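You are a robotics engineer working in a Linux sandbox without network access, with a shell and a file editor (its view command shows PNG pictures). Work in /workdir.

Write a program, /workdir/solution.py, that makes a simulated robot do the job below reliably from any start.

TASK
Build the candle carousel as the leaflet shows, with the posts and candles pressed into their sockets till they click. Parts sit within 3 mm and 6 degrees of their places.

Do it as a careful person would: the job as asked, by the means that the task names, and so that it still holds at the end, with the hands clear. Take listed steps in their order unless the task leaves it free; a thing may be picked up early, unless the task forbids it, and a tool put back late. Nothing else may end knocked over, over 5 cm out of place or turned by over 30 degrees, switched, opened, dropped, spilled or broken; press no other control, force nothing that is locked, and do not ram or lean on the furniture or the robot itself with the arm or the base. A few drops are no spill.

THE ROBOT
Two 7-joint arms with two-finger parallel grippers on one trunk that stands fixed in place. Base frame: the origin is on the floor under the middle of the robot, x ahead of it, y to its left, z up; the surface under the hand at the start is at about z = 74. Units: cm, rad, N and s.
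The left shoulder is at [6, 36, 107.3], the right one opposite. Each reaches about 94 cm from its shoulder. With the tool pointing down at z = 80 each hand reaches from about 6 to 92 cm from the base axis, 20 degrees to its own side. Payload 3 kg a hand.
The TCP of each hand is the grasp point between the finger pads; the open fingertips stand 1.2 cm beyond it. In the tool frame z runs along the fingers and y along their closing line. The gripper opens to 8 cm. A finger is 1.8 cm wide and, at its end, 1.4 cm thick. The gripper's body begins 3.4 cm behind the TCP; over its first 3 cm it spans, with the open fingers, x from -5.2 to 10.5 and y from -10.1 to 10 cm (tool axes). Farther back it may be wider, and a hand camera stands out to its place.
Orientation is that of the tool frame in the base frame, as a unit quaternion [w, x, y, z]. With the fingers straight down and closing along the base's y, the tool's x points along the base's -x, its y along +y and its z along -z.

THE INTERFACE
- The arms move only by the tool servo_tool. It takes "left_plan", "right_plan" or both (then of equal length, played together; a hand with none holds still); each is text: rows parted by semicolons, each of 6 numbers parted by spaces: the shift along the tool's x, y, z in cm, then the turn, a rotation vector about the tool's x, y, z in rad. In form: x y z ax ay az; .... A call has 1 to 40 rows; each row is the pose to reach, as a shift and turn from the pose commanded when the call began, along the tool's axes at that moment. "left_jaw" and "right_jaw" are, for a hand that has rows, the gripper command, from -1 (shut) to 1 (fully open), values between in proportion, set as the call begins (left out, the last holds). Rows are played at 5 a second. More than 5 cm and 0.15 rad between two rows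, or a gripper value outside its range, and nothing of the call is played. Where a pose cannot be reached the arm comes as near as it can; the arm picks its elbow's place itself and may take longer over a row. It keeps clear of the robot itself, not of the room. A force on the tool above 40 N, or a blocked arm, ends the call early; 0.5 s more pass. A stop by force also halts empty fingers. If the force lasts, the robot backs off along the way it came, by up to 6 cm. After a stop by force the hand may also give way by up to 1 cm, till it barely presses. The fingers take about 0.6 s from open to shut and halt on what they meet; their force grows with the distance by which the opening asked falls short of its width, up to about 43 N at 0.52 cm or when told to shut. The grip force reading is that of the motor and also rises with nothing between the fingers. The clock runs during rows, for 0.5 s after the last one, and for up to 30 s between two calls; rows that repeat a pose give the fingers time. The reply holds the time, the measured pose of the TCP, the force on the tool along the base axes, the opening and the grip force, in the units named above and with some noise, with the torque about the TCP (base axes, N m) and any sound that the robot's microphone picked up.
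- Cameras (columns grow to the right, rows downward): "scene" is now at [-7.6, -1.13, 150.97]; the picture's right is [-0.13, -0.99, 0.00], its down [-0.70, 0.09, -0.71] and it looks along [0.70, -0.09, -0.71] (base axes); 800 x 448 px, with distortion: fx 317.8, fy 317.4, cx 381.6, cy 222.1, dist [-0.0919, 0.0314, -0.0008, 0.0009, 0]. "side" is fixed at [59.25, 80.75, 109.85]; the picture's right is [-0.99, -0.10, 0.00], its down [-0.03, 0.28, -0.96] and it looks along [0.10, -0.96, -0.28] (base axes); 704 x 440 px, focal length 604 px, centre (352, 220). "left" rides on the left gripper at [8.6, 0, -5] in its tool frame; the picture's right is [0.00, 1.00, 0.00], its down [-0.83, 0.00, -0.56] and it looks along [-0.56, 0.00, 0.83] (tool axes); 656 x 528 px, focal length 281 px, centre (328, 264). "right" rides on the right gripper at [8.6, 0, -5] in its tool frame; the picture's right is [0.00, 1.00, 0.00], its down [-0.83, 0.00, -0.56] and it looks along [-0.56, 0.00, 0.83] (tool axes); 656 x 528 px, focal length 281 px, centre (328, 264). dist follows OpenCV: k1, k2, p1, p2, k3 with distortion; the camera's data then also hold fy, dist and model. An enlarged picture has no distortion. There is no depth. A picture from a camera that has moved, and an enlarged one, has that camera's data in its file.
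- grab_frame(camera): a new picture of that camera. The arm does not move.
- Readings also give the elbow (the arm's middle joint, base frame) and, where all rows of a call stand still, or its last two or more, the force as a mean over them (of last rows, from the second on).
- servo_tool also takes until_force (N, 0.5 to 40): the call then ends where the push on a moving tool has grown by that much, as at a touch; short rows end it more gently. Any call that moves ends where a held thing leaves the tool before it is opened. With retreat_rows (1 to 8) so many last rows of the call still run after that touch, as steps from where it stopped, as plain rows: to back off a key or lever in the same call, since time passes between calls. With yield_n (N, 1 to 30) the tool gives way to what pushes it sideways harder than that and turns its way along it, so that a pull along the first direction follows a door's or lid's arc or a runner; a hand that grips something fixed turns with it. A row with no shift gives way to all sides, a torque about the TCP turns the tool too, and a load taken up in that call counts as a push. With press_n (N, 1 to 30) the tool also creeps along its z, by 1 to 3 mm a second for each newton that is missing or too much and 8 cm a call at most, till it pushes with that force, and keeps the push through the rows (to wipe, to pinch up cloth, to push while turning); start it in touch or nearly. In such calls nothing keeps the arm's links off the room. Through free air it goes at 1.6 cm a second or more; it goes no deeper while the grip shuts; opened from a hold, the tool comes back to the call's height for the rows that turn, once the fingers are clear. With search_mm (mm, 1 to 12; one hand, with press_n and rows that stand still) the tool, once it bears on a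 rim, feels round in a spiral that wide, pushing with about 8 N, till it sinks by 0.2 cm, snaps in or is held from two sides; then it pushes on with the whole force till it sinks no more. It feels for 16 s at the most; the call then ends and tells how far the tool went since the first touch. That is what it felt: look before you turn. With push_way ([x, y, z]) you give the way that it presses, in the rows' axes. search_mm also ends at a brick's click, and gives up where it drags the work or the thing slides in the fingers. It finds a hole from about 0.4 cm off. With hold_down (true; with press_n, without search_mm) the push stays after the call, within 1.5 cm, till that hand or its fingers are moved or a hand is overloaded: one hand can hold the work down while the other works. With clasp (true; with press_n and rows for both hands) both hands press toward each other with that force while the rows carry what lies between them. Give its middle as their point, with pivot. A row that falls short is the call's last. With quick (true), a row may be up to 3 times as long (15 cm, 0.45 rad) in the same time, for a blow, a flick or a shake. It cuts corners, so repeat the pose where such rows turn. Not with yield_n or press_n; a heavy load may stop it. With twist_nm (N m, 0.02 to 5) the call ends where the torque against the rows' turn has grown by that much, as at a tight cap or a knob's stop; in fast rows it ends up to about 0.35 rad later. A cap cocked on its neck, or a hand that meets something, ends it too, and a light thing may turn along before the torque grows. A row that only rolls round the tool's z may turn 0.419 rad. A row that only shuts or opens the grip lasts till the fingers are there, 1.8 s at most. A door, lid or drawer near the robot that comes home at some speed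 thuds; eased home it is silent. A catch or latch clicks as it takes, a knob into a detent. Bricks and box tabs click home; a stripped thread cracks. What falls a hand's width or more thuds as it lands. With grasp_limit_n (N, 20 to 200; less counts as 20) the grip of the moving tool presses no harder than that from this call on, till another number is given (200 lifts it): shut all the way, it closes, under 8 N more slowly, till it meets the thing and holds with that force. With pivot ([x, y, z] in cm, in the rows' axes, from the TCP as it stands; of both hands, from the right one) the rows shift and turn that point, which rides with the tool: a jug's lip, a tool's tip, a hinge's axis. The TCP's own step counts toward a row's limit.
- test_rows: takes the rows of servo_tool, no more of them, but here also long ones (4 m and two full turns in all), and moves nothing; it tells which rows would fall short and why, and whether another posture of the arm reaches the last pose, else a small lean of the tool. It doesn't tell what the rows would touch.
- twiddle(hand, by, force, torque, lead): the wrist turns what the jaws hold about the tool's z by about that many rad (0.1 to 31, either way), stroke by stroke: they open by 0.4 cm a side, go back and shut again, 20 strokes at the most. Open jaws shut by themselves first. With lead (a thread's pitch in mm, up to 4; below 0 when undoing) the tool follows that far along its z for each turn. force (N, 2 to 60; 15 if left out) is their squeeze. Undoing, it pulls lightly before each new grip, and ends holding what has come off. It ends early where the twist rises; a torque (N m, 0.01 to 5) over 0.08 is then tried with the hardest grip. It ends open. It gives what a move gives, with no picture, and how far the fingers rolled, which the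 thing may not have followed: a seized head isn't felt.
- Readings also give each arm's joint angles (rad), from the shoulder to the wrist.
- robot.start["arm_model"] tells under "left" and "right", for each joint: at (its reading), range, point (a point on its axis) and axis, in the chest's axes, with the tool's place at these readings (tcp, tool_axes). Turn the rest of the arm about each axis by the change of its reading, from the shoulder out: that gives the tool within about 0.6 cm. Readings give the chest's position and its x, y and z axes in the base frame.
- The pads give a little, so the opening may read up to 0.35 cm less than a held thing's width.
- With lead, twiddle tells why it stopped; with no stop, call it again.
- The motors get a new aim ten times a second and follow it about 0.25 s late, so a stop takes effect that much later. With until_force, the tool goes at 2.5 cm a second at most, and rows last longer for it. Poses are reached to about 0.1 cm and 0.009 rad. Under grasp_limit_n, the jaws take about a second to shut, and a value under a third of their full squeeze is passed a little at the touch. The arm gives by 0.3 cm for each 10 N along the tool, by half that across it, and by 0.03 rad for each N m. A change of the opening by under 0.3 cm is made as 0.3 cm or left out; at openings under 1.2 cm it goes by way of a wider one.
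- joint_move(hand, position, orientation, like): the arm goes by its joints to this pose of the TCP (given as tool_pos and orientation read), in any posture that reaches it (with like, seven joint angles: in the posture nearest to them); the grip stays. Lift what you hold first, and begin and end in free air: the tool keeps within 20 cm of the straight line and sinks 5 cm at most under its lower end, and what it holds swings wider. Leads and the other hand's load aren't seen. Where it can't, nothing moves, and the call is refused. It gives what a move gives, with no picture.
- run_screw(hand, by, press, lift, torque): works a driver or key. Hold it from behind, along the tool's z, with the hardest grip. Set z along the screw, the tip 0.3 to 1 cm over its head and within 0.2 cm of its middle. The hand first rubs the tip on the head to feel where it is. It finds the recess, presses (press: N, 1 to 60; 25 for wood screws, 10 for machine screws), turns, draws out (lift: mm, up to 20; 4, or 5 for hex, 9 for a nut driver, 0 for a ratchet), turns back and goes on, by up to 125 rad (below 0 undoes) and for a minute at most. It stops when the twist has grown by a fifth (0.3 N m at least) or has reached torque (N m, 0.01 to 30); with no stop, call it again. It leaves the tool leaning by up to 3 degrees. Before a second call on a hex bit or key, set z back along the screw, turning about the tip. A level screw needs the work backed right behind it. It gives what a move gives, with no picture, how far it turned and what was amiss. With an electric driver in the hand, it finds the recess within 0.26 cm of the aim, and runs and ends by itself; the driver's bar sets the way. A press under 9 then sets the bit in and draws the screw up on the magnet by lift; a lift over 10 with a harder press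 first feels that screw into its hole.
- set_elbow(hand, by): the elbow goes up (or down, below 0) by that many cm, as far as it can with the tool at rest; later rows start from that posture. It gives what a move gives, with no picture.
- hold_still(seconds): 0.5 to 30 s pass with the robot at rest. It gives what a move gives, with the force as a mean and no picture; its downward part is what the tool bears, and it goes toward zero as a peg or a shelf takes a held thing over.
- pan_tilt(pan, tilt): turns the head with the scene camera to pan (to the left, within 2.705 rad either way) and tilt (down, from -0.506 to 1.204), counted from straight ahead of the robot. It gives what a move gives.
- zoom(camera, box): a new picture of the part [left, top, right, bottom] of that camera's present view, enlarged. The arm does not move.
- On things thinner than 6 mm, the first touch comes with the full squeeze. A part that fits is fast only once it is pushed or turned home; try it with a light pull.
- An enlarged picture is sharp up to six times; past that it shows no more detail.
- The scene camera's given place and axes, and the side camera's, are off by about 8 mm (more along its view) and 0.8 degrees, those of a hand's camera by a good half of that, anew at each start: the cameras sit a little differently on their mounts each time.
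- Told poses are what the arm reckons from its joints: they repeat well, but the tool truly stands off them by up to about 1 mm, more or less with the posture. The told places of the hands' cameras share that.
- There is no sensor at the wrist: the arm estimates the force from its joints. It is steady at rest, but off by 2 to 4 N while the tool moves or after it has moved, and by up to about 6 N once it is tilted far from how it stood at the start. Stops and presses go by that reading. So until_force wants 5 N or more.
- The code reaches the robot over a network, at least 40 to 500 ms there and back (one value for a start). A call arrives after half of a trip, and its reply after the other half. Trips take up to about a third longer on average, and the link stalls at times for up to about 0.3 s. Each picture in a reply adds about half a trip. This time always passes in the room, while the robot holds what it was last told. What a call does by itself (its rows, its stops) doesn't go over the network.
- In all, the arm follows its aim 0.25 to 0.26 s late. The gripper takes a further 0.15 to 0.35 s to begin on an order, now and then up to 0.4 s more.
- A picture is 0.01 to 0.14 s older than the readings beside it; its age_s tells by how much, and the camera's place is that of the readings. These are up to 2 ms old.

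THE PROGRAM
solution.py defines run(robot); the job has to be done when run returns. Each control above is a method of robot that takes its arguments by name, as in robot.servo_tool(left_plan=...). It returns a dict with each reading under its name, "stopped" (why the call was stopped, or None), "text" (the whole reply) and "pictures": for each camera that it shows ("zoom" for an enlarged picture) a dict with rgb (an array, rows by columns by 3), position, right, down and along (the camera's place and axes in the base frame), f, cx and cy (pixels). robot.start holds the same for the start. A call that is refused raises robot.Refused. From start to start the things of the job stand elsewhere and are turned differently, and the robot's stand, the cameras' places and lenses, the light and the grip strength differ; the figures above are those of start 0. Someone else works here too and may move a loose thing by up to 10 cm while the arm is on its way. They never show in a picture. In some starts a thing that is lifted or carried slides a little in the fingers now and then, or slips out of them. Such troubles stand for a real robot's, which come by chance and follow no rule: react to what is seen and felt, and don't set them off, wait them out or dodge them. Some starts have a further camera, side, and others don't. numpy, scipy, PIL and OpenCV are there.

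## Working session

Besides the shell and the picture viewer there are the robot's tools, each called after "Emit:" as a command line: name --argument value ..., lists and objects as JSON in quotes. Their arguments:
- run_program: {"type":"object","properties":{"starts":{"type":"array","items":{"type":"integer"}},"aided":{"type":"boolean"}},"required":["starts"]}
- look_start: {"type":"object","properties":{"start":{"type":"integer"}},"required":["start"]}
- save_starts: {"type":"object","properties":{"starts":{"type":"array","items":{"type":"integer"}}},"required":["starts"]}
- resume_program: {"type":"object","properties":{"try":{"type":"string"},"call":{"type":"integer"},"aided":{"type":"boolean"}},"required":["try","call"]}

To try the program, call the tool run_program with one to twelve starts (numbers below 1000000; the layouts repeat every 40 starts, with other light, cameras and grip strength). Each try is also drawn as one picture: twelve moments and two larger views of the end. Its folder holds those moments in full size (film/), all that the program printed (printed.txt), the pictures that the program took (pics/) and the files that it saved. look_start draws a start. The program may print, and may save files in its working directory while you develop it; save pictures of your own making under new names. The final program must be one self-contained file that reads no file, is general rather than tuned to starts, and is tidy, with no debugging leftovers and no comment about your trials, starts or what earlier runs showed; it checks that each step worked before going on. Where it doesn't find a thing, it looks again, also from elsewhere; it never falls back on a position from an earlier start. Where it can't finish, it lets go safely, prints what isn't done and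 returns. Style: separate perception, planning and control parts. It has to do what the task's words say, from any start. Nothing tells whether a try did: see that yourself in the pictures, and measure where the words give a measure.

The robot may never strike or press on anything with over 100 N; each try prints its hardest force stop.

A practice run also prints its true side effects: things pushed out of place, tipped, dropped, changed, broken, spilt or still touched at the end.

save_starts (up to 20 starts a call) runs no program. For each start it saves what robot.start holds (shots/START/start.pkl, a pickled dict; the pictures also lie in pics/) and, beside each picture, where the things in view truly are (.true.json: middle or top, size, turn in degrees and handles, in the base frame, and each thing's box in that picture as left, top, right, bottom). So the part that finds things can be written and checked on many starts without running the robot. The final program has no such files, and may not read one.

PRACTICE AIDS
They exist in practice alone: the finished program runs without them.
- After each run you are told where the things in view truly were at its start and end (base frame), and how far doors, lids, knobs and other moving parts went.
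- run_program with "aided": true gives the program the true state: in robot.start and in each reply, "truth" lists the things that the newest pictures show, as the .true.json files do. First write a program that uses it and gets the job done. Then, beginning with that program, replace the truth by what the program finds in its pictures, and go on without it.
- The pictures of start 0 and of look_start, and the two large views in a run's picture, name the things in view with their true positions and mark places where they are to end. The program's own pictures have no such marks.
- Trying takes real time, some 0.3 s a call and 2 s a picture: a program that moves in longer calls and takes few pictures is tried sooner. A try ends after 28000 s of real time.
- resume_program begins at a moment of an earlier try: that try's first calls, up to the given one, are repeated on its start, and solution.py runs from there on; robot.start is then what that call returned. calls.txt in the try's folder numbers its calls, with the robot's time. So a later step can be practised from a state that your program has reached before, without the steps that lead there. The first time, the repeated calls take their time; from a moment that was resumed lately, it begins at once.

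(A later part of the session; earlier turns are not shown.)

```bash
cd /workdir/dev/src; cat e_world.py f_kin.py
```

```text
class Part(Thing):
    """One part of the kit. Its host is the rack or the part that it sits in, if any."""

    def __init__(self, kind, at, host=None):
        super().__init__(kind.shape, at)
        self.kind, self.host = kind, host
        self.seat, self.held, self.clicked = None, False, False

    @property
    def stands_free(self):
        """Whether it stands upright on the bare table."""
        return not self.host and not self.held and lean_of(self.at) < 2 * DEG


class Seat:
    """A place in the carousel. Its guides are the things that a part is lined up with."""

    def __init__(self, kind, host, local):
        self.kind, self.host, self.local = kind, host, local
        self.guides = [host] if isinstance(host, Part) else []

    @property
    def at(self):
        return self.host.at @ self.local

    def nearest(self, at):
        """Of the poses that fill the seat equally well, the one nearest to this pose."""
        yaw = yaw_of(inv(self.at) @ at)
        spare = wrap(yaw, self.kind.period) if self.kind.period else 0.0
        return self.at @ flat(0, 0, 0, yaw - spare)

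    def error(self, at):
        """How far a part at this pose is off to the side, too high, leaning and turned."""
        offset = inv(self.nearest(at)) @ at
        return math.hypot(*offset[:2, 3]), offset[2, 3], lean_of(offset), yaw_of(offset)

    def holds(self, at):
        side, height, lean, turn = self.error(at)
        return max(side, abs(height)) < 0.27 and max(lean, abs(turn)) < 5 * DEG


class TenonSeat(Seat):
    """The crossbar's place, on the shoulders of the two posts."""

    def __init__(self, posts):
        super().__init__(CROSSBAR, posts[0], None)
        self.guides = posts

    @property
    def at(self):
        a, b = (post.point(0, 0, SHOULDER + 1.2) for post in self.guides)
        return flat(*((a + b) / 2 - 1.2 * EZ), math.atan2(*(b - a)[1::-1]))


class SpindleSeat(Seat):
    """The spindle's place, in the turntable's hub and through the crossbar's middle hole."""

    def __init__(self, turntable, crossbar):
        super().__init__(SPINDLE, turntable, flat(0, 0, SPINDLE_FOOT))
        self.guides = [crossbar]

    @property
    def at(self):
        foot, crossbar = (self.host.at @ self.local)[:3, 3], self.guides[0]
        upright = flat(*foot, yaw_of(crossbar.at))
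        return turned(upright, swing(EZ, crossbar.point(0, 0, 1.2) - foot), foot)


def leaflet(world):
    """The seats of the carousel, step by step as the leaflet has them."""
    base, turntable, crossbar, spindle = (world.of_kind(kind)[0]
                                          for kind in (BASE, TURNTABLE, CROSSBAR, SPINDLE))
    return [[Seat(TURNTABLE, base, flat(0, 0, PIN_COLLAR))],
            [Seat(TREE, turntable, flat(*at, 0.7)) for at in TREE_PLACES],
            [Seat(POST, base, flat(*at, SOCKET_FLOOR)) for at in POST_PLACES],
            [Seat(CANDLE, base, flat(*at, SOCKET_FLOOR)) for at in CANDLE_PLACES],
            [TenonSeat(world.of_kind(POST))],
            [SpindleSeat(turntable, crossbar)],
            [Seat(VANE, spindle, place) for place in VANE_PLACES]]


class World:
    """Where the racks and the parts are, as far as the pictures have shown."""

    def __init__(self):
        self.racks, self.parts = [], []
        self.stages = []    # the leaflet's steps, each a list of seats

    def of_kind(self, kind):
        return [part for part in self.parts if part.kind is kind]

    def things(self, *left_out):
        return [thing for thing in self.racks + self.parts if thing not in left_out]

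    def open_stages(self):
        """The free seats of each step of the leaflet that is not done."""
        taken = [part.seat for part in self.parts]
        stages = ([seat for seat in stage if seat not in taken] for stage in self.stages)
        return [seats for seats in stages if seats]

    def spares(self, kind):
        """The parts of a kind that are not built in, in the order in which they are best taken:
        stray ones first, and of the vanes the hardest to reach while all seats are still free."""
        far_first = -1 if kind is VANE else 1
        return sorted((part for part in self.of_kind(kind) if not part.seat),
                      key=lambda part: (part.host in self.racks, far_first * part.middle[0]))

    def bare_places(self):
        """Places on the table, one cm apart, that no known thing stands on."""
        places = grid(*WORK_AREA, 1.0)
        feet = [[0, 0, 0], *(point for thing in self.things() for point in thing.cloud
                             if point[2] < TABLE + 0.5)]
        return places[cKDTree(feet).query(places + TABLE * EZ)[0] > 0.9]

    def family(self, thing):
        """The thing and all that it carries."""
        return [thing, *(member for part in self.parts if part.host is thing
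                         for member in self.family(part))]

    def move(self, thing, at):
        change = at @ inv(thing.at)
        for member in self.family(thing):
            member.at = change @ member.at

    def freedom(self, thing, sigmas, frame=None):
        frame = thing.at if frame is None else frame
        return Freedom(sigmas, *((member, frame) for member in self.family(thing)))

    def on_table(self, thing, shift=0.4, turn=0.05):
        return self.freedom(thing, (shift, shift, 0.04, 0, 0, turn), pose(thing.middle))

    def fit(self, views, things, freedoms, reach=0.4):
        """Fits the things to the views; returns for each how much of its outline was found.

        The first view is the one whose arm will act, so the others yield to it."""
        slack = [Freedom([0.12 if i else 0.04] * 3 + [0.002 if i else 0.001] * 3, (view, view.at))
                 for i, view in enumerate(views)]
        searches = fit_edges(views, things, freedoms + slack, self.things(), reach)
        return [support([s for s in searches if s.thing is thing]) for thing in things]

    def fit_at_seat(self, views, part, freedom, seat):
        """Fits a part together with its seat's guides; tells how well the worst of them is seen."""
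        base = self.of_kind(BASE)[0]
        freedoms = [freedom, self.on_table(base, 0.15, 0.005)]
        freedoms += [self.freedom(guide, (0.05, 0.05, 0.06, 0.008, 0.008, 0.05))
                     for guide in seat.guides if guide is not base]
        return min(self.fit(views, [part, *seat.guides], freedoms))

    def fit_loose(self, views, part):
        """Fits a part that lies on the table, even if it has been nudged by a cm or two."""
        found = self.fit(views, [part], [self.on_table(part)])[0]
        if found < 0.8:
            first = part.at
            turn = 0.3 if part.kind.folds else 0.0
            self.move(part, confirm(views, part.kind.things, first, 0.35, 2.4, turn)[1])
            self.fit(views, [part], [self.on_table(part)])
            again = self.fit(views, [part], [self.on_table(part)])[0]
            if again > found + 0.03:
                return again
            self.move(part, first)
        return found

    def fit_best(self, views, part, starts, freedom):
        """Fits a part from each of these poses and keeps the best fit, the first if in doubt."""
        fits = []
        for at in starts:
            self.move(part, at)
            self.fit(views, [part], [freedom()], 0.6)
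            if part.kind is SPINDLE:
                find_holes(views, part)
            fits.append((self.fit(views, [part], [freedom()])[0], part.at))
        found, at = max(fits, key=lambda fit: fit[0] + 0.015 * (fit is fits[0]))
        self.move(part, at)
        return found

    def fit_closely(self, views, part, starts=None):
        """Fits a part that may be a little off in any way."""
        return self.fit_best(views, part, starts or [part.at],
                             lambda: self.freedom(part, [0.3] * 3 + [0.1] * 3, pose(part.middle)))

    def fit_anywhere(self, views, part):
        """Fits a part that is near its pose but may lie or lean in any way."""
        kind, others = part.kind, self.things(*self.family(part))
        score, at = climb([without(view, others) for view in views], kind, part.at, others)
        if score < 0.25:
            return 0.0
        found = self.fit_closely(views, part, [at] if kind.twin is None else [at, kind.double(at)])
        if kind is CROSSBAR and part.at[2, 2] < 0:
            part.at = kind.double(kind.double(part.at))
        return found

    def fit_held(self, views, part, tool):
        """Fits a part in the fingers, even if it has slid or turned between them."""
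        kind, others, (across, closing, along) = part.kind, self.things(part), tool[:3, :3].T
        bare, at = [without(view, others) for view in views], part.at
        for angles, span, step in ((np.arange(-72, 73, 8), 3, 0.5), (np.arange(-4, 5, 2), 0.6, 0.2)):
            poses = [turned(at, angle * DEG * closing, tool[:3, 3]) for angle in angles]
            at = best_match(bare, kind.things, poses, lattice([across, along], span, step),
                            max(step, 0.3), others)[1]
        change = np.linalg.norm(apply(at, kind.shape.cloud) - part.cloud, axis=1).max()
        return self.fit_best(views, part, [part.at, at] if change > 0.35 else [part.at],
                             lambda: Freedom((0.3, 0.06, 0.3, 0.012, 0.05, 0.05), (part, tool)))

    def lodge(self, part):
        """Works out from a part's pose what it sits in or lies on."""
        part.host = part.seat = None
        for seat in itertools.chain(*self.open_stages()):
            ready = all(guide.seat or guide.kind is BASE for guide in seat.guides)
            if (seat.kind is part.kind and ready and seat.holds(part.at)
                    and part.clicked == part.kind.clicks):
                part.host, part.seat = seat.host, seat
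                return
        cloud = part.cloud
        lowest = cloud[cloud[:, 2].argmin()]
        if lowest[2] > TABLE + 0.45:
            part.host = min(self.things(*self.family(part)),
                            key=lambda thing: cdist([lowest], thing.cloud).min())
        elif lean_of(part.at) < 5 * DEG:
            x, y, _ = part.at[:3, 3]
            self.move(part, flat(x, y, TABLE, yaw_of(part.at)))


def support(searches):
    searches = [search for search in searches if search.count]
    counts = [search.outline.sum() for search in searches]
    return float(np.dot([search.support() for search in searches], counts)) / max(sum(counts), 1)


def read_table(views_by_hand):
    """Finds the kit in pictures taken from several sides; the first of each hand's pictures is an
    overview. Returns the world, each hand's camera correction, and the names of missing things."""
    world, missing = World(), []
    views = [view for some_views in views_by_hand for view in some_views]
    mounts = [Freedom([0.4] * 3 + [0.01] * 3, *((view, view.at) for view in some_views))
              for some_views in views_by_hand]
    freedoms = mounts + [Freedom([0.04] * 3 + [0.001] * 3, (view, view.at)) for view in views]

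    def find(model, period, turns, count, margin):
        bare = world.bare_places()
        places = [at @ flat(0, 0, 0, turn) for lead, *_ in views_by_hand
                  for at in scan(lead, model.shape, flat(0, 0, TABLE), period, bare, count + 2)
                  for turn in turns]
        matches = apart([confirm(views, model.things, at, margin) for at in places], count, 3)
        missing.extend([model.name] * (count - len(matches)))
        return [at for _, at in matches]

    def find_loose(kind, count, margin):
        for at in find(kind, kind.period, [0], count, margin):
            world.parts.append(Part(kind, at))
            freedoms.append(world.on_table(world.parts[-1], 1.0, 0.1))

    def adjust(reach):
        loose = [part for part in world.parts if not part.host]
        fit_edges(views, loose + world.racks, freedoms, world.parts, reach)

    find_loose(BASE, 1, 0.6)
    adjust(1.5)
    for rack in RACKS:
        for at in find(rack, math.pi, rack.turns, 1, 0.4):
            block = Thing(rack.shape, at)
            world.racks.append(block)
            world.parts += [Part(kind, at @ slot, block) for kind, slot in rack.slots]
            freedoms.append(world.on_table(block))
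    adjust(0.8)
    for kind, count in ((CROSSBAR, 1), (TURNTABLE, 1), (TREE, 2)):
        find_loose(kind, count, 0.4)
    adjust(0.8)
    for part in world.parts:
        if support([EdgeSearch(view, part, world.things(), 0)
                    for view in best_views(views, part)]) < 0.4:
            missing.append(part.kind.name)
    if not missing:
        world.stages = leaflet(world)
    return world, [mount.total for mount in mounts], missing


def likely_places(world, views, part):
    """The poses at which the views may show a lost part, standing or lying, the likeliest first."""
    kind, others = part.kind, world.things(*world.family(part))
    views = [without(view, others) for view in views]
    rests = [(rest, 2 * math.pi) for rest in kind.lying]
    if kind not in (SPINDLE, VANE):
        rests.append((flat(0, 0, TABLE), kind.period))
    shifts = grid((-2, 2), (-2, 2), 0.5)
    if kind is not BASE:
        shifts = np.vstack([shifts + height * EZ for height in (0, 1, 2, 3, 4)])
    matches = [best_match(views, kind.things, [at], shifts, 0.5, others)
               for view, (rest, period) in itertools.product(views, rests)
               for at in scan(view, kind.shape, rest, period, grid(*WORK_AREA, 1.0), 4)]
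    return [at for score, at in apart(matches, 4, 1.5) if score > 0.15]


def find_holes(views, spindle):
    """Turns the spindle so that its square holes lie on the dark spots of its hub."""
    turns = np.arange(-30, 30, 2) * DEG
    spots = np.array([[apply(spindle.at @ flat(0, 0, 0, turn), place[:3, 3])
                       for place in VANE_PLACES] for turn in turns])
    dark = np.zeros(len(turns))
    for view in views:
        pixels = view.project(spots)[0]
        hidden = ~view.shows(pixels)
        for blocker in (spindle, *view.blockers):
            above = spots.reshape(-1, 3) + 0.1 * spindle.at[:3, 2]
            hidden |= blocker.hides(above, view.eye).reshape(hidden.shape)
        if not hidden.all():
            light = view.sample(pixels).mean(2)
            dark += np.where(hidden, 0, ramp(-light / np.median(light[~hidden]), -0.8, -0.3)).sum(1)
    if dark.max() > 1:
        turn = turns[sum(np.roll(dark, step) for step in range(-2, 3)).argmax()]
        spindle.at = spindle.at @ flat(0, 0, 0, turn)


# ======================================================================================
# Planning
# ======================================================================================

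class Chain:
    """The joints of one arm."""
    PITCH, SWIVEL, ELBOW, ROLL = 1, 2, 3, 6
    STRETCHED = 0.47    # the elbow's reading when the arm is straight

    def __init__(self, model, chest):
        self.zero = np.array(model["at"])
        self.ready = np.array([0.1, 0.13, 0.08, 1.9, 0.0, 1.1, 0.2])    # fingers down, well in reach
        self.low, self.high = np.array(model["range"]).T
        # An upper arm that leans far back or swivels far tends to flip over at the shoulder.
        self.low[self.PITCH], self.low[self.SWIVEL], self.high[self.SWIVEL] = -0.4, -1.6, 1.6
        self.points = apply(chest, model["point"])
        self.axes = unit(model["axis"]) @ chest[:3, :3].T
        self.tool = chest @ pose(model["tcp"], np.array(model["tool_axes"]).T)

    def forward(self, joints):
        """The tool's pose, and a point and the direction of each joint's axis."""
        turn, shift = np.eye(3), np.zeros(3)
        points, axes = np.empty((7, 3)), np.empty((7, 3))
        for i, change in enumerate(joints - self.zero):
            points[i], axes[i] = turn @ self.points[i] + shift, turn @ self.axes[i]
            turn = turn @ rot(self.axes[i] * change)
            shift = points[i] - turn @ self.points[i]
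        return pose(shift, turn) @ self.tool, points, axes

    def follow(self, goal, seed):
        """Joint angles near the seed that reach the goal, whatever the limits; None if too far."""
        joints = np.array(seed, float)
        for _ in range(20):
            tool, points, axes = self.forward(joints)
            error = np.r_[(goal[:3, 3] - tool[:3, 3]) / 30,
                          cv2.Rodrigues(goal[:3, :3] @ tool[:3, :3].T)[0].ravel()]
            if np.linalg.norm(error) < 1e-3:
                return joints
            jacobian = np.vstack([np.cross(axes, tool[:3, 3] - points).T / 30, axes.T])
            step = jacobian.T @ np.linalg.solve(jacobian @ jacobian.T + 1e-4 * np.eye(6), error)
            joints += step * min(1, 0.5 / np.abs(step).max())
            joints[self.ELBOW] = max(joints[self.ELBOW], self.STRETCHED + 0.02)
        return None

    def reach(self, goal, seed):
        """Like follow, but the wrist may roll either way round to get there."""
        seed = np.array(seed, float)
        seed[self.ROLL] += yaw_of(goal @ inv(self.forward(seed)[0]))
        joints = self.follow(goal, seed)
        if joints is not None:
            middle = (self.low[self.ROLL] + self.high[self.ROLL]) / 2
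            joints[self.ROLL] = middle + wrap(joints[self.ROLL] - middle)
        return joints

    def slack(self, joints):
        """How far the joints are from their limits and the arm from being straight."""
        if joints is None:
            return -1.0
        return min((joints - self.low).min(), (self.high - joints).min(),
                   joints[self.ELBOW] - self.STRETCHED)

    def forearm(self, joints):
        """Points along the middle of the forearm and the wrist."""
        tool, points, _ = self.forward(joints)
        elbow, wrist, back = points[3], points[5], apply(tool, -20.7 * EZ)
        return np.vstack([np.linspace(elbow, wrist, 8), (wrist + back) / 2, back])


class Leg:
    """A straight way of the tool, along which it turns about the vertical and tips evenly."""

    def __init__(self, start, goal, long_way=False):
        self.start, self.goal = start, goal
        self.twist = yaw_of(goal @ inv(start))
        self.tip = rotvec(rot(-self.twist * EZ) @ goal[:3, :3] @ start[:3, :3].T)
        if long_way:
            self.twist -= math.copysign(2 * math.pi, self.twist)
        self.shift = goal[:3, 3] - start[:3, 3]
        self.length = np.linalg.norm(self.shift)
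        self.turn = math.hypot(self.twist, np.linalg.norm(self.tip))

    def at(self, share):
        return pose(self.start[:3, 3] + share * self.shift,
                    rot(share * self.twist * EZ) @ rot(share * self.tip) @ self.start[:3, :3])

    def steps(self, length, turn):
        """How many steps of at most this length and turn it takes."""
        return max(1, math.ceil(self.length / length), math.ceil(self.turn / turn))

    def poses(self, length, turn):
        count = self.steps(length, turn)
        return [self.at((i + 1) / count) for i in range(count)]
```

```bash
cd /workdir/dev/src; cat g_plan.py
```

```text
class Space:
    """The room that one arm has among the things and, if it is given, the other arm."""
    ARM_RADIUS, ARM_MARGIN = 6.0, 3.0
    HAND_BALLS = np.array([(0, -7.5, -6.5), (0, 0, -6.5), (0, 7.5, -6.5), (6.5, 0, -6.5),
                           (0, 0, -2), (0, 0, -14)])

    def __init__(self, chain, things, other_arm=None):
        self.chain, self.other_arm = chain, other_arm
        self.points = np.concatenate([thing.cloud for thing in things])
        self.tree = cKDTree(self.points)

    @staticmethod
    def balls(chain, tool, joints):
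        """Middles of balls of the arm's radius that fill the hand and the forearm."""
        return np.vstack([apply(tool, Space.HAND_BALLS), chain.forearm(joints)])

    def hand_room(self, tool, gap):
        """The least distance from the hand to the things, up to a few cm."""
        shape = hand_shape(round(gap, 1))
        near = apply(inv(tool), self.points)
        near = near[((near > shape.bounds[0] - 4) & (near < shape.bounds[1] + 4)).all(1)]
        return min(solid.distance(near).min(initial=4) for solid in shape.solids)

    def room(self, tool, joints, gap, load=None):
        """The same for all of the arm and its load, a cloud of points in the tool frame."""
        rooms = [self.hand_room(tool, gap),
                 self.nearest(self.chain.forearm(joints), 10) - self.ARM_RADIUS]
        if load is not None:
            rooms.append(self.nearest(apply(tool, load), 4))
        if self.other_arm is not None:
            apart_by = cdist(self.balls(self.chain, tool, joints), self.other_arm).min()
            rooms.append(apart_by - 2 * self.ARM_RADIUS - self.ARM_MARGIN)
        return min(rooms)

    def nearest(self, points, most):
        return min(self.tree.query(points, distance_upper_bound=most)[0].min(), most)


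def over_table(tool, gap, load=None):
    """How high the lowest point of the hand and its load is above the table."""
    points = [solid.tips for solid in hand_shape(round(gap, 1)).solids]
    return apply(tool, np.vstack(points if load is None else [*points, load]))[:, 2].min() - TABLE


def plan_route(space, start, joints, goal, gap, load, margin):
    """Legs that take the tool to the goal, as low as is safe; None if there is no such way."""
    chain = space.chain
    end_joints = chain.reach(goal, joints)
    if end_joints is None:
        return None

    def room(tool, angles):
        return min(space.room(tool, angles, gap, load), over_table(tool, gap, load))

    ends = [(start, room(start, joints)), (goal, room(goal, end_joints))]

    def needed(tool):
        """Near its ends a route may be as tight as they are."""
        return min(margin, *(end_room - 0.2 + 0.3 * math.dist(tool[:2, 3], end[:2, 3])
                             + 1.5 * np.linalg.norm(tool[:3, :3] - end[:3, :3])
                             for end, end_room in ends))

    def passable(legs, need):
        angles, least_slack = joints, min(0.06, chain.slack(joints) - 0.02)
        for tool in (tool for leg in legs for tool in leg.poses(2.5, 0.2)):
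            angles = chain.follow(tool, angles)
            if chain.slack(angles) < least_slack or room(tool, angles) < need(tool):
                return False
        return True

    def headroom(tool, angles):
        """The height up to which the tool can rise straight from a pose."""
        while tool[2, 3] < CEILING:
            angles = chain.follow(shifted(tool, 1.5 * EZ), angles)
            if chain.slack(angles) < 0.15:
                break
            tool = shifted(tool, 1.5 * EZ)
        return tool[2, 3]

    def at_height(tool, height):
        return shifted(tool, (height - tool[2, 3]) * EZ)

    roll = end_joints[chain.ROLL] - joints[chain.ROLL]
    likely = abs(Leg(start, goal).twist - roll) > math.pi
    tops = headroom(start, joints), headroom(goal, end_joints)
    for long_way in (likely, not likely):
        direct = Leg(start, goal, long_way)
        if passable([direct], lambda tool: margin + 1.5):
            return [direct]
        for height in np.arange(min(max(start[2, 3], goal[2, 3]), CEILING - 1), CEILING, 1.5):
            up, over = (at_height(end, np.clip(height, end[2, 3], top))
                        for end, top in zip((start, goal), tops))
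            across = [Leg(up, over, long_way)]
            if height > min(tops):
                summit = at_height(direct.at(0.5), height)
                across = [Leg(up, summit), Leg(summit, over)]
            legs = [leg for leg in (Leg(start, up), *across, Leg(over, goal))
                    if leg.length > 0.01 or leg.turn > 0.001]
            if passable(legs, needed):
                return legs
    return None


CEILING = TABLE + 46
HOVER = 0.7             # how far above its entry a part is lined up
SITE_YAW = -35 * DEG    # the line of the posts, along the left arm's reach
SPINS = np.arange(24) * 15 * DEG
MEETING_PLACES = np.array([(60, 0, 110), (64, 0, 100), (60, 15, 104), (60, -15, 104)])
PARTING = 12.0          # how far the hands draw back from each other round a handover


def stance_cost(space, seed, tool, gap, lift):
    """How awkward it is to come straight down by lift to this pose; infinite if it can't be."""
    chain = space.chain
    if over_table(tool, gap) < 0.1 or tilt_of(tool) > 50 * DEG or abs(tool[2, 1]) > 0.35:
        return math.inf
    joints = chain.reach(tool, seed)
    slack, room = chain.slack(joints), 4.0
    for height in np.linspace(0, lift, 4):
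        raised = shifted(tool, height * EZ)
        joints = chain.follow(raised, joints) if slack > 0 else None
        slack = min(slack, chain.slack(joints))
        if slack < 0.12 or (room := min(room, space.room(raised, joints, gap))) < 0.12:
            return math.inf
    above = min(space.hand_room(shifted(raised, height * EZ), gap) for height in (3, 6, 9))
    return (4 * max(0, 0.5 - slack) + 1.5 * max(0, 1.6 - room) + 0.5 * max(0, 2 - above)
            + 0.1 * abs(joints[chain.ROLL] + 0.3))


class Placing:
    """A way to put a part into a seat: the tool's pose when the part sits there."""

    def __init__(self, cost, seat, tool, goal):
        self.cost, self.seat, self.tool, self.goal = cost, seat, tool, goal


class Picking:
    """A way for a hand to take a part: hold is the tool's pose in the part, and roll a small lean
    of the tool for the sake of reach, which the part follows once it is free."""

    def __init__(self, cost, hand, part, grip, hold, roll=0.0):
        self.cost, self.hand, self.part, self.grip = cost, hand, part, grip
        self.hold, self.roll = hold, roll
        self.placing = None    # how it goes on, if the hand can place the part from this hold
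        self.meeting = None    # the part's pose in the air, if it is taken from the other hand

    @property
    def tool(self):
        return self.part.at @ self.hold @ pose(rotation=rot(self.roll * EX))


def cheapest(plans):
    return min((plan for plan in plans if plan and plan.cost < math.inf),
               key=lambda plan: plan.cost, default=None)


def proper_holds(hand, part):
    """The ways for a hand to hold a part so that it can be put in its place, the usual first."""
    kind, itself = part.kind, Space(None, [Thing(part.shape, np.eye(4))])
    choices = [(grip, pitch) for grip in kind.grips for pitch in grip.pitches]
    for rank, (grip, pitch) in enumerate(choices):
        for spin in (0, math.pi) if kind.flats else SPINS:
            hold = pose(grip.point, tool_axes(spin, pitch))
            blind = kind is VANE and spin > 0    # the hand's camera does not see the peg
            if itself.hand_room(hold, grip.opening) > 0.05:
                yield Picking(0.4 * rank + 1.5 * blind, hand, part, grip, hold)


class Planner:
    """Chooses how parts are handled. Its whim, which the job raises after each setback, blurs the
    costs, so that a step which failed is not tried in the same way again."""

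    def __init__(self, world, hands):
        self.world, self.hands = world, hands
        self.whim, self.chance = 0.0, np.random.default_rng(0)

    def blur(self):
        return self.whim * self.chance.random()

    def space(self, hand, part):
        return Space(hand.chain, self.world.things(*self.world.family(part)))

    def placing(self, hand, part, hold, gap, seats):
        """The least awkward way to put a part that is held like this into one of the seats."""
        kind, space = part.kind, self.space(hand, part)
        turns = np.arange(kind.folds) * kind.period if kind.folds else SPINS
        goals = [(seat, seat.at @ flat(0, 0, 0, turn)) for seat in seats for turn in turns]
        return cheapest(Placing(stance_cost(space, hand.joints, goal @ hold, gap, kind.entry + 4)
                                + self.blur(), seat, goal @ hold, goal) for seat, goal in goals)

    def with_placing(self, pickings, seats):
        """The cheapest of the pickings once the placing is counted in, or None."""
        best, placings = None, {}
        for plan in sorted(pickings, key=lambda plan: plan.cost):
            if plan.cost >= (best.cost if best else math.inf):
                break
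            kind, (x, y) = plan.part.kind, plan.hold[:2, 1]
            spin = wrap(math.atan2(y, x) + 0.01, kind.period) if kind.folds else 0.0
            alike = (plan.hand, plan.grip, round(plan.hold[2, 0], 2), round(spin, 2))
            if alike not in placings:
                placings[alike] = self.placing(plan.hand, plan.part, plan.hold,
                                               plan.grip.opening, seats)
            plan.placing = placings[alike]
            plan.cost += plan.placing.cost if plan.placing else math.inf
            best = cheapest([best, plan])
        return best

    def picking(self, part, seats):
        """The least awkward way to take a part straight to one of the seats, or None."""
        plans, rolls = [], (0, -4 * DEG, 4 * DEG) if part.kind.flats and part.host else (0,)
        for hand in self.hands:
            space, crossing = self.space(hand, part), -0.03 * hand.sign * part.middle[1]
            for usual, roll in itertools.product(proper_holds(hand, part), rolls):
                plan = Picking(usual.cost, hand, part, usual.grip, usual.hold, roll)
                plan.cost += (stance_cost(space, hand.joints, plan.tool, plan.grip.opening, 6)
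                              + 4 * abs(roll) + crossing + self.blur())
                plans.append(plan)
        return self.with_placing(plans, seats)

    def rescue(self, part, seats):
        """A way to pick up a fallen part so that the other hand can take it over, or None."""
        grip, plans, best = part.kind.spare, [], None
        if not grip:
            return None
        heading = math.atan2(*(part.at[:2, :3] @ part.kind.long_axis)[::-1])
        for hand in self.hands:
            space = self.space(hand, part)
            for (rank, pitch), way in itertools.product(enumerate(grip.pitches), (0, math.pi)):
                tool = pose(part.point(*grip.point) + 0.8 * EZ, tool_axes(heading + way, pitch))
                tool = shifted(tool, np.clip(0.12 - over_table(tool, grip.opening), 0, 0.3) * EZ)
                if Space(None, [part]).hand_room(tool, grip.opening) > 0.05:
                    cost = stance_cost(space, hand.joints, tool, grip.opening, 6) + self.blur()
                    plans.append(Picking(cost + 0.15 * rank, hand, part, grip, inv(part.at) @ tool))
        for plan in sorted(plans, key=lambda plan: plan.cost):
            if plan.cost + 2 >= (best.cost if best else math.inf):
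                break
            taking = self.handover(plan.hand, part, plan.hold, grip.opening, seats)
            plan.cost += taking.cost - taking.placing.cost if taking else math.inf
            best = cheapest([best, plan])
        return best

    def handover(self, giver, part, held_by, gap, seats):
        """How the other hand can take over a part that the giver holds like this, or None."""
        body, plans = Space(None, [Thing(hand_shape(round(gap, 1)), held_by)]), []
        for plan in proper_holds(giver.other, part):
            coming = [drawn_back(plan.hold, way) for way in (0, 2, 4, 8)]
            going = [shifted(plan.hold, way * held_by[:3, 2]) for way in (2, 4, 8)]
            room = min(body.hand_room(tool, plan.grip.opening) for tool in coming + going)
            if room > 0.2:
                plan.cost += 2 * max(0, 2 - room) + self.blur()
                plans.append(plan)
        space, plans = self.space(giver, part), sorted(plans, key=lambda plan: plan.cost)[:6]
        for plan in plans:
            cost, plan.meeting = min(((meeting_cost(space, giver, at @ held_by, at @ plan.hold), at)
                                      for at in meeting_poses(giver, held_by, plan.hold)),
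                                     key=lambda option: option[0] + self.blur())
            plan.cost += cost
        return self.with_placing(plans, seats)


def meeting_poses(giver, held_by, hold):
    """Poses of a part in mid-air at which each hand comes to it from its own side."""
    def frame(down, across):
        return np.c_[across, down, np.cross(across, down)]

    across = unit(held_by[:3, 2] - hold[:3, 2])
    down = unit(np.cross(across, np.cross(held_by[:3, 2] + 0.01 * held_by[:3, 0], across)))
    facing = frame(-EZ, -giver.sign * EY) @ frame(down, across).T
    middle = (held_by[:3, 3] + hold[:3, 3]) / 2
    for place, yaw, tip in itertools.product(MEETING_PLACES, (-30, 0, 30), (0, 30, 60, 90)):
        turn = rot(yaw * DEG * EZ) @ rot(-tip * DEG * EY) @ facing
        yield pose(place - turn @ middle, turn)


def meeting_cost(space, giver, giving, taking):
    """How awkward it is for the two hands to meet at these poses; infinite if they can't."""
    cost, forearms = 0, []
    for hand, tool in ((giver, giving), (giver.other, taking)):
        joints = hand.chain.reach(tool, hand.chain.ready)
        if hand.chain.slack(joints) < 0.25 or over_table(tool, OPEN) < 6:
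            return math.inf
        apart_at = drawn_back(tool, PARTING)
        slack = min(hand.chain.slack(joints), hand.chain.slack(hand.chain.follow(apart_at, joints)))
        forearms.append(hand.chain.forearm(joints))
        if slack < 0.2 or space.hand_room(tool, OPEN) < 3 or space.nearest(forearms[-1], 10) < 9:
            return math.inf
        cost += 4 * max(0, 0.6 - slack) + 0.5 * tilt_of(tool) + 0.1 * np.ptp(joints - hand.chain.ready)
    return cost if cdist(*forearms).min() > 2 * Space.ARM_RADIUS + 4 else math.inf


def viewpoints(hand, space, target, keys, blockers, other_eye, blur):
    """Poses of the tool from which the hand's camera sees the key points round a target, the best
    first. They look at it from another side than the other hand's camera."""
    eye_now = (hand.tool @ hand.mount)[:3, 3]
    rated = []
    for heading, dip, distance in itertools.product(SPINS, np.array([22, 35, 48]) * DEG,
                                                    (25, 31, 37)):
        sight = rot(heading * EZ) @ rot(dip * EY) @ EX
        eye = target - distance * sight
        if hand.sign * (eye - target)[1] < 4:
            continue
        axes = tool_axes(heading, max(0, 45 * DEG - dip))
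        cost = (distance / 12 + math.dist(eye, eye_now) / 40 + blur()
                + 6 * abs(sight @ unit(target - other_eye)) ** 2)
        rated.append((cost, eye, pose(eye - axes @ hand.mount[:3, 3], axes)))
    found = []
    for cost, eye, tool in sorted(rated, key=lambda entry: entry[0]):
        if len(found) >= 3 and cost > found[2][0]:
            break
        joints = hand.chain.reach(tool, hand.joints)
        if (hand.chain.slack(joints) < 0.25 or over_table(tool, OPEN) < 3
                or space.room(tool, joints, OPEN) < 3):
            continue
        hidden = np.any([blocker.hides(keys, eye) for blocker in blockers], axis=0)
        found = sorted([*found, (cost + 8 * hidden.mean(), tool)], key=lambda entry: entry[0])
    return [tool for _, tool in found[:6]]


def key_points(kind, at):
    """Points on the foot of a part at this pose, and under them where it will enter."""
    cloud = kind.shape.cloud
    foot = cloud[(cloud[:, 2] < kind.shape.bounds[0, 2] + 1.0)
                 & (np.hypot(cloud[:, 0], cloud[:, 1]) < (1 if kind is VANE else 10))]
    if kind is CROSSBAR:
        foot = foot[np.abs(foot[:, 0]) > 6]
    points = apply(at, foot[some(np.arange(len(foot)), 24)])
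    return np.vstack([points, points - (HOVER - 0.2) * EZ])


def sweep(base, site):
    """The base at some points of its way to a site."""
    return [Thing(base.shape, at) for at in Leg(base.at, site).poses(3, 9)]


def well_placed(base):
    """Whether both arms reach all of the base's sockets where it stands."""
    x, y = base.at[:2, 3]
    return x < 70 and -13 < y < 5 and abs(wrap(yaw_of(base.at) - SITE_YAW, math.pi)) < 25 * DEG


def plan_site(world, base):
    """A pose for the base near the robot's middle, and the loose parts that are in its way."""
    yaw = yaw_of(base.at) + wrap(SITE_YAW - yaw_of(base.at), math.pi)
    others = world.things(*world.family(base))
    options = []
    for x, y, _ in grid((65, 68), (-11, 3), 1.0):
        site = flat(x, y, base.at[2, 3], yaw)
        way = cKDTree(np.linspace(base.at[:2, 3], (x, y), 8))
        hit = [thing for thing in others if way.query(thing.cloud[::5, :2])[0].min() < 13.0]
        if all(isinstance(thing, Part) and not thing.host for thing in hit):
            options.append((x + abs(y + 2) / 2 + 6 * len(hit), site, hit))
    if not options:
        raise Trouble("there is no room for the base")
    return min(options, key=lambda option: option[0])[1:]


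def plan_slide(hands, world, base, site):
    """The least awkward way to slide the base to the site by one of its wooden sockets."""
    grip, plans = BASE.grips[0], []
    for hand in hands:
        space = Space(hand.chain, world.things(base))
        for end, spin in itertools.product((0, math.pi), SPINS[::2]):
            hold = flat(0, 0, 0, end) @ pose(grip.point, tool_axes(spin))
            start = hand.chain.reach(base.at @ hold, hand.joints)
            if start is None or hand.chain.slack(hand.chain.follow(site @ hold, start)) < 0.3:
                continue
            cost = sum(stance_cost(space, hand.joints, at @ hold, grip.opening, 6)
                       for at in (base.at, site))
            plans.append(Picking(cost + 0.3 * (1 + math.cos(spin)), hand, base, grip, hold))
    return cheapest(plans)


def free_spots(world, part, keep_clear, views):
    """Some seats on the bare table, well clear of all things, for a part that is in the way."""
    clouds = [thing.cloud[::4, :2] for thing in (*world.things(part), *keep_clear)]
    tree = cKDTree(np.concatenate(clouds))
    table = Thing(None, flat(0, 0, TABLE))
    ring = 3.5 * np.c_[np.cos(SIXTHS), np.sin(SIXTHS), 0 * SIXTHS]
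    spots = []
    for (x, y, _), yaw in itertools.product(grid((58, 76), WORK_AREA[1], 2.0), (0, math.pi / 2)):
        outline = apply(flat(x, y, TABLE, yaw), part.shape.cloud[::15] * (1, 1, 0))
        if tree.query(outline[:, :2])[0].min() < 4:
            continue
        around = (outline[:, None] + ring).reshape(-1, 3)
        bare = np.max([view.like(view.project(around)[0], GREY, 2) for view in views], axis=0)
        if bare.min() > 0.5:
            spots.append((-math.dist((x, y), part.middle[:2]), flat(x, y, 0, yaw)))
    return [Seat(part.kind, table, at) for _, at in apart(spots, 6, 4)]
```

```bash
cd /workdir/dev/src; cat h_control.py z_debug.py
```

```text
# ======================================================================================
# Control
# ======================================================================================

class Trouble(Exception):
    """A step did not go as planned; the job looks again and has another go."""


class Lost(Trouble):
    """A part is not where it was thought to be."""

    def __init__(self, part, how):
        super().__init__(f"the {part.kind.name} {how}")
        self.part = part


class Askew(Trouble):
    """A part sits otherwise in the fingers than was thought, so the step is planned anew."""


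class Link:
    """The robot and its newest readings."""

    def __init__(self, robot):
        self.robot, self.readings = robot, robot.start

    def call(self, name, **arguments):
        try:
            reply = getattr(self.robot, name)(**arguments)
        except self.robot.Refused as refusal:
            raise Trouble(f"{name} was refused: {refusal}") from refusal
        if "left_tool_pos" in reply:
            self.readings = reply
        return reply


class Hand:
    """One arm with its gripper and its camera."""
    ROW_LENGTH, ROW_TURN = 4.5, 0.14

    def __init__(self, link, side):
        self.link, self.side = link, side
        self.sign = 1 if side == "left" else -1
        start = link.readings
        chest = pose(start["chest position"], np.array(start["chest axes"]).T)
        self.chain = Chain(start["arm_model"][side], chest)
        self.lens = View(start["pictures"][side])
        self.told_mount = inv(self.tool) @ self.lens.at
        self.fix = np.eye(4)    # the camera's true pose in the frame of its told one
        self.white = 128.0
        self.aim = self.tool    # the pose that the arm was last told, which rows are counted from
        self.other = None
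        self.load, self.hold = None, None    # the part in the fingers, and the tool's pose in it
        self.grip = None

    def reading(self, name):
        return self.link.readings[f"{self.side}_{name}"]

    @property
    def tool(self):
        w, x, y, z = self.reading("orientation")
        return pose(self.reading("tool_pos"), Rotation.from_quat([x, y, z, w]).as_matrix())

    @property
    def joints(self):
        return np.array(self.reading("joint angles"))

    @property
    def gap(self):
        return self.reading("finger_gap")

    @property
    def mount(self):
        return self.told_mount @ self.fix

    @property
    def body(self):
        return Thing(hand_shape(round(self.gap, 1)), self.tool)

    def picture(self, points=None, margin=1.0):
        """A new picture, enlarged to show these points with a margin."""
        if points is None:
            picture = self.link.call("grab_frame", camera=self.side)["pictures"][self.side]
        else:
            self.lens.at = self.tool @ self.mount
            box = self.lens.window(points, margin)
            picture = self.link.call("zoom", camera=self.side, box=box)["pictures"]["zoom"]
        fingers = Thing(hand_shape(round(self.gap, 1), camera=False), self.tool)
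        return View(picture, self.fix, self.white, [fingers, self.other.body])

    def play(self, poses, gap=None, **options):
        """Runs the tool through the poses, in as many calls as that takes."""
        if gap is not None:
            options[f"{self.side}_jaw"] = float(np.clip(2 * gap / OPEN - 1, -1, 1))
        while True:
            back = inv(self.aim)
            rows = [np.r_[(back @ goal)[:3, 3], rotvec(back @ goal)] for goal in poses[:40]]
            rows = list(itertools.takewhile(lambda row: np.linalg.norm(row[3:]) < 2.8, rows))
            options[f"{self.side}_plan"] = "; ".join(
                " ".join(f"{value:.4f}" for value in row) for row in rows)
            reply = self.link.call("servo_tool", **options)
            lag = Leg(poses[len(rows) - 1], self.tool)
            self.aim = self.tool if reply["stopped"] else lag.at(0.3 * (lag.length < 0.35))
            poses = poses[len(rows):]
            self.mind_load("left the tool" in reply["text"])
            self.other.mind_load(False)
            if reply["stopped"] or not poses:
                return reply

    def mind_load(self, gone):
        """Carries the part in the fingers along, and notices when it is gone."""
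        if not self.load:
            return
        part = self.load
        part.at = self.tool @ inv(self.hold)
        if gone or self.gap < 0.2 * self.grip.width:
            self.load, part.held = None, False
            raise Lost(part, "slipped out of the fingers")

    def glide(self, leg, gap=None):
        """Follows a leg through free air, starting and ending gently."""
        for _ in range(2):
            count = leg.steps(self.ROW_LENGTH / 1.5, self.ROW_TURN / 1.5)
            shares = np.arange(1, count + 1) / count
            reply = self.play([leg.at(share * share * (3 - 2 * share)) for share in shares], gap)
            leg = Leg(self.tool, leg.goal)
            if leg.length < 0.5 and leg.turn < 0.04 and not reply["stopped"]:
                return
            self.aim = self.tool
            if reply["stopped"] or leg.length > 3:
                break
        raise Trouble(f"the {self.side} arm fell short of its goal")

    def follow(self, legs, gap=None):
        """Follows a route; the fingers are set once they are clear of where they were."""
        for number, leg in enumerate(legs):
            self.glide(leg, gap if number == min(1, len(legs) - 1) else None)
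        if gap is not None and abs(self.gap - gap) > 0.4:
            self.set_gap(gap)

    def feel(self, goal, force, row=0.5):
        """Goes slowly to a pose, unless it meets this force; tells how much of the way is left."""
        leg = Leg(self.aim, goal)
        reply = self.play(leg.poses(row, 0.04), until_force=force)
        left = (goal[:3, 3] - self.tool[:3, 3]) @ unit(leg.shift)
        if reply["stopped"] and leg.length > 0.1:
            self.aim = leg.at(1 - left / leg.length)
        return left

    def shift(self, way, force, row=0.5):
        return self.feel(shifted(self.aim, way), force, row)

    def wiggle(self, way):
        """Feels round in a small spiral till the part in the fingers sinks along the way."""
        push_way = [float(value) for value in way @ self.aim[:3, :3]]
        self.play([self.aim] * 2, press_n=8, search_mm=3, push_way=push_way)
        self.aim = self.tool

    def press(self, way, force):
        """Pushes with this force; tells whether something was heard to click."""
        self.shift((0.9 + force / 15) * way, force, row=0.15)
        return any(sound in self.link.readings["text"] for sound in ("snap", "click"))

    def raise_elbow(self):
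        """Brings the elbow back up when many turns of the tool have swung it aside."""
        if abs(self.joints[self.chain.SWIVEL]) > 0.7:
            self.link.call("set_elbow", hand=self.side, by=15)

    def set_gap(self, gap):
        self.play([self.aim] * 4, gap)

    def grasp(self, grip):
        """Shuts the fingers on a part; tells whether they found it as wide as they should."""
        self.set_gap(0)
        if grip.width - grip.give < self.gap < grip.width + 0.12:
            return True
        self.set_gap(grip.opening)
        return False

    def carry(self, part, grip, hold):
        self.load, self.grip, self.hold, part.held = part, grip, hold, True

    def release(self):
        self.load.held, self.load = False, None
        self.set_gap(self.grip.opening)




# ---- development hooks
import pickle as _pk, time as _tm, traceback as _tb
np.set_printoptions(suppress=True, precision=2, linewidth=200)
_LOG = open('log.txt', 'w'); _N = [0]; _T0 = _tm.time()
def _log(*a):
    print(*a, file=_LOG, flush=True)
_print = print
def print(*a, **k):
    _print(*([_N[0]] if 'file' not in k else []), *a, **k)
    if 'file' not in k: _print('##', *a, file=_LOG, flush=True)
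_vi = View.__init__
def _vinit(s, picture, *a, **k):
    _vi(s, picture, *a, **k); s.picture = picture
View.__init__ = _vinit
_call = Link.call
_TRUTH = {}
def _lcall(s, name, **a):
    import sys
    r = _call(s, name, **a); _N[0] += 1
    f = sys._getframe(1); st = []
    while f is not None and len(st) < 9:
        if f.f_code.co_name not in ('play', 'shift', '_lcall', 'run', 'build', 'advance', 'glide', 'follow', 'picture', '<listcomp>', '<module>') and f.f_globals is globals(): st.append(f.f_code.co_name)
        f = f.f_back
    side = 'left' if 'left_plan' in a else 'right' if 'right_plan' in a else a.get('camera', a.get('hand'))
    line = f"{_N[0]} t={r.get('t')} {name[:5]} {side} {'<'.join(st[:3])}"
    if name not in ('zoom', 'grab_frame') and side in ('left', 'right'):
        line += f" n={a.get(side + '_plan', '').count(';') + 1} {({k: (round(v, 2) if isinstance(v, float) else v) for k, v in a.items() if 'plan' not in k}) or ''} p={r[side + '_tool_pos']} F={r[side + '_ft_force']} gap={r[side + '_finger_gap']} q={np.round(r[side + '_joint angles'], 1)}"
    ex = [l for l in r['text'].split('\n') if l.strip() and 'joints allow' not in l and 'stops so far' not in l and not l.startswith(('t:', 'left_', 'right_', 'chest', 'head', 'truth'))]
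    if name not in ('zoom', 'grab_frame') and (ex or r['stopped']): line += f"\n      TEXT {ex} STOP {r['stopped']}"
    if r.get('truth'): _TRUTH['t'] = r['truth']
    _log(line)
    return r
Link.call = _lcall
def _name(t):
    return t.kind.name if hasattr(t, 'kind') else 'rack'
def _draw(v, things, blockers, label):
    im = np.clip(v.rgb, 0, 255).astype(np.uint8)[..., ::-1].copy()
    for t in things:
        e, o = visible_edges(v, t, [*things, *blockers], most=700)
        for (x, y), k in zip(v.project(e.point)[0], o): cv2.circle(im, (int(x * 16), int(y * 16)), 12, (255, 255, 0) if k else (255, 0, 0), -1, cv2.LINE_AA, 4)
    cv2.putText(im, label, (4, 14), 0, .5, (0, 255, 255), 1)
    return im
_fit = World.fit
def _wfit(s, views, things, freedoms, *a, **k):
    import sys
    who = sys._getframe(1).f_code.co_name; who = sys._getframe(2).f_code.co_name if who.startswith('fit_') else who; al = s.things()
    _pk.dump(dict(who=who, views=[dict(picture=v.picture, at=v.at, white=np.median((v.picture['rgb'][::9, ::9] + 1e-6) / (v.rgb[::9, ::9] + 1e-6) * 128, axis=(0, 1)), hands=[b.at for b in v.blockers], gaps=[float(b.shape.solids[-2].bounds[0, 1] * 2) for b in v.blockers]) for v in views],
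                  world=[(_name(t), t.at, al.index(t.host) if getattr(t, 'host', None) in al else None) for t in al], things=[al.index(t) for t in things if t in al], truth=_TRUTH.get('t')), open(f'fit_{_N[0]:03d}.pkl', 'wb'))
    r = _fit(s, views, things, freedoms, *a, **k)
    _log('   FIT', who, [(_name(t), round(float(x), 2), np.round(t.middle, 2).tolist(), round(yaw_of(t.at) / DEG, 1), round(lean_of(t.at) / DEG, 1)) for t, x in zip(things, r)], 'moves', [np.r_[f.value[:3], f.value[3:] / DEG] for f in freedoms])
    for t in things:
        c = [x for x in _TRUTH.get('t', []) if _name(t) in x['name'] and 'centre' in x]
        if c:
            x = min(c, key=lambda x: math.dist(x['centre'], t.middle)); _log('      TRUE', _name(t), x['centre'], x['yaw'], x['tilt'], x['foot_top_z'])
    cv2.imwrite(f'fit_{_N[0]:03d}.jpg', np.hstack([_draw(v, things, al, f'{_N[0]} {who} {np.round(r, 2)}') for v in views]), [1, 88])
    return r
World.fit = _wfit
_cs = Job.check_seated
def _jcs(s, hand, part):
    seat = part.seat
    try: return _cs(s, hand, part)
    finally: _log('   SEATED', part.kind.name, np.round(seat.error(part.at), 2), part.clicked)
Job.check_seated = _jcs
_run = run
def run(robot):
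    try:
        _run(robot)
    except Exception:
        print(' | '.join(l.strip() for l in _tb.format_exc().split('\n') if l.strip() and '~' not in l and '^' not in l)[-420:])
    print('calls', _N[0], 'real', round(_tm.time() - _T0), 'cpu', round(_tm.process_time()))
```

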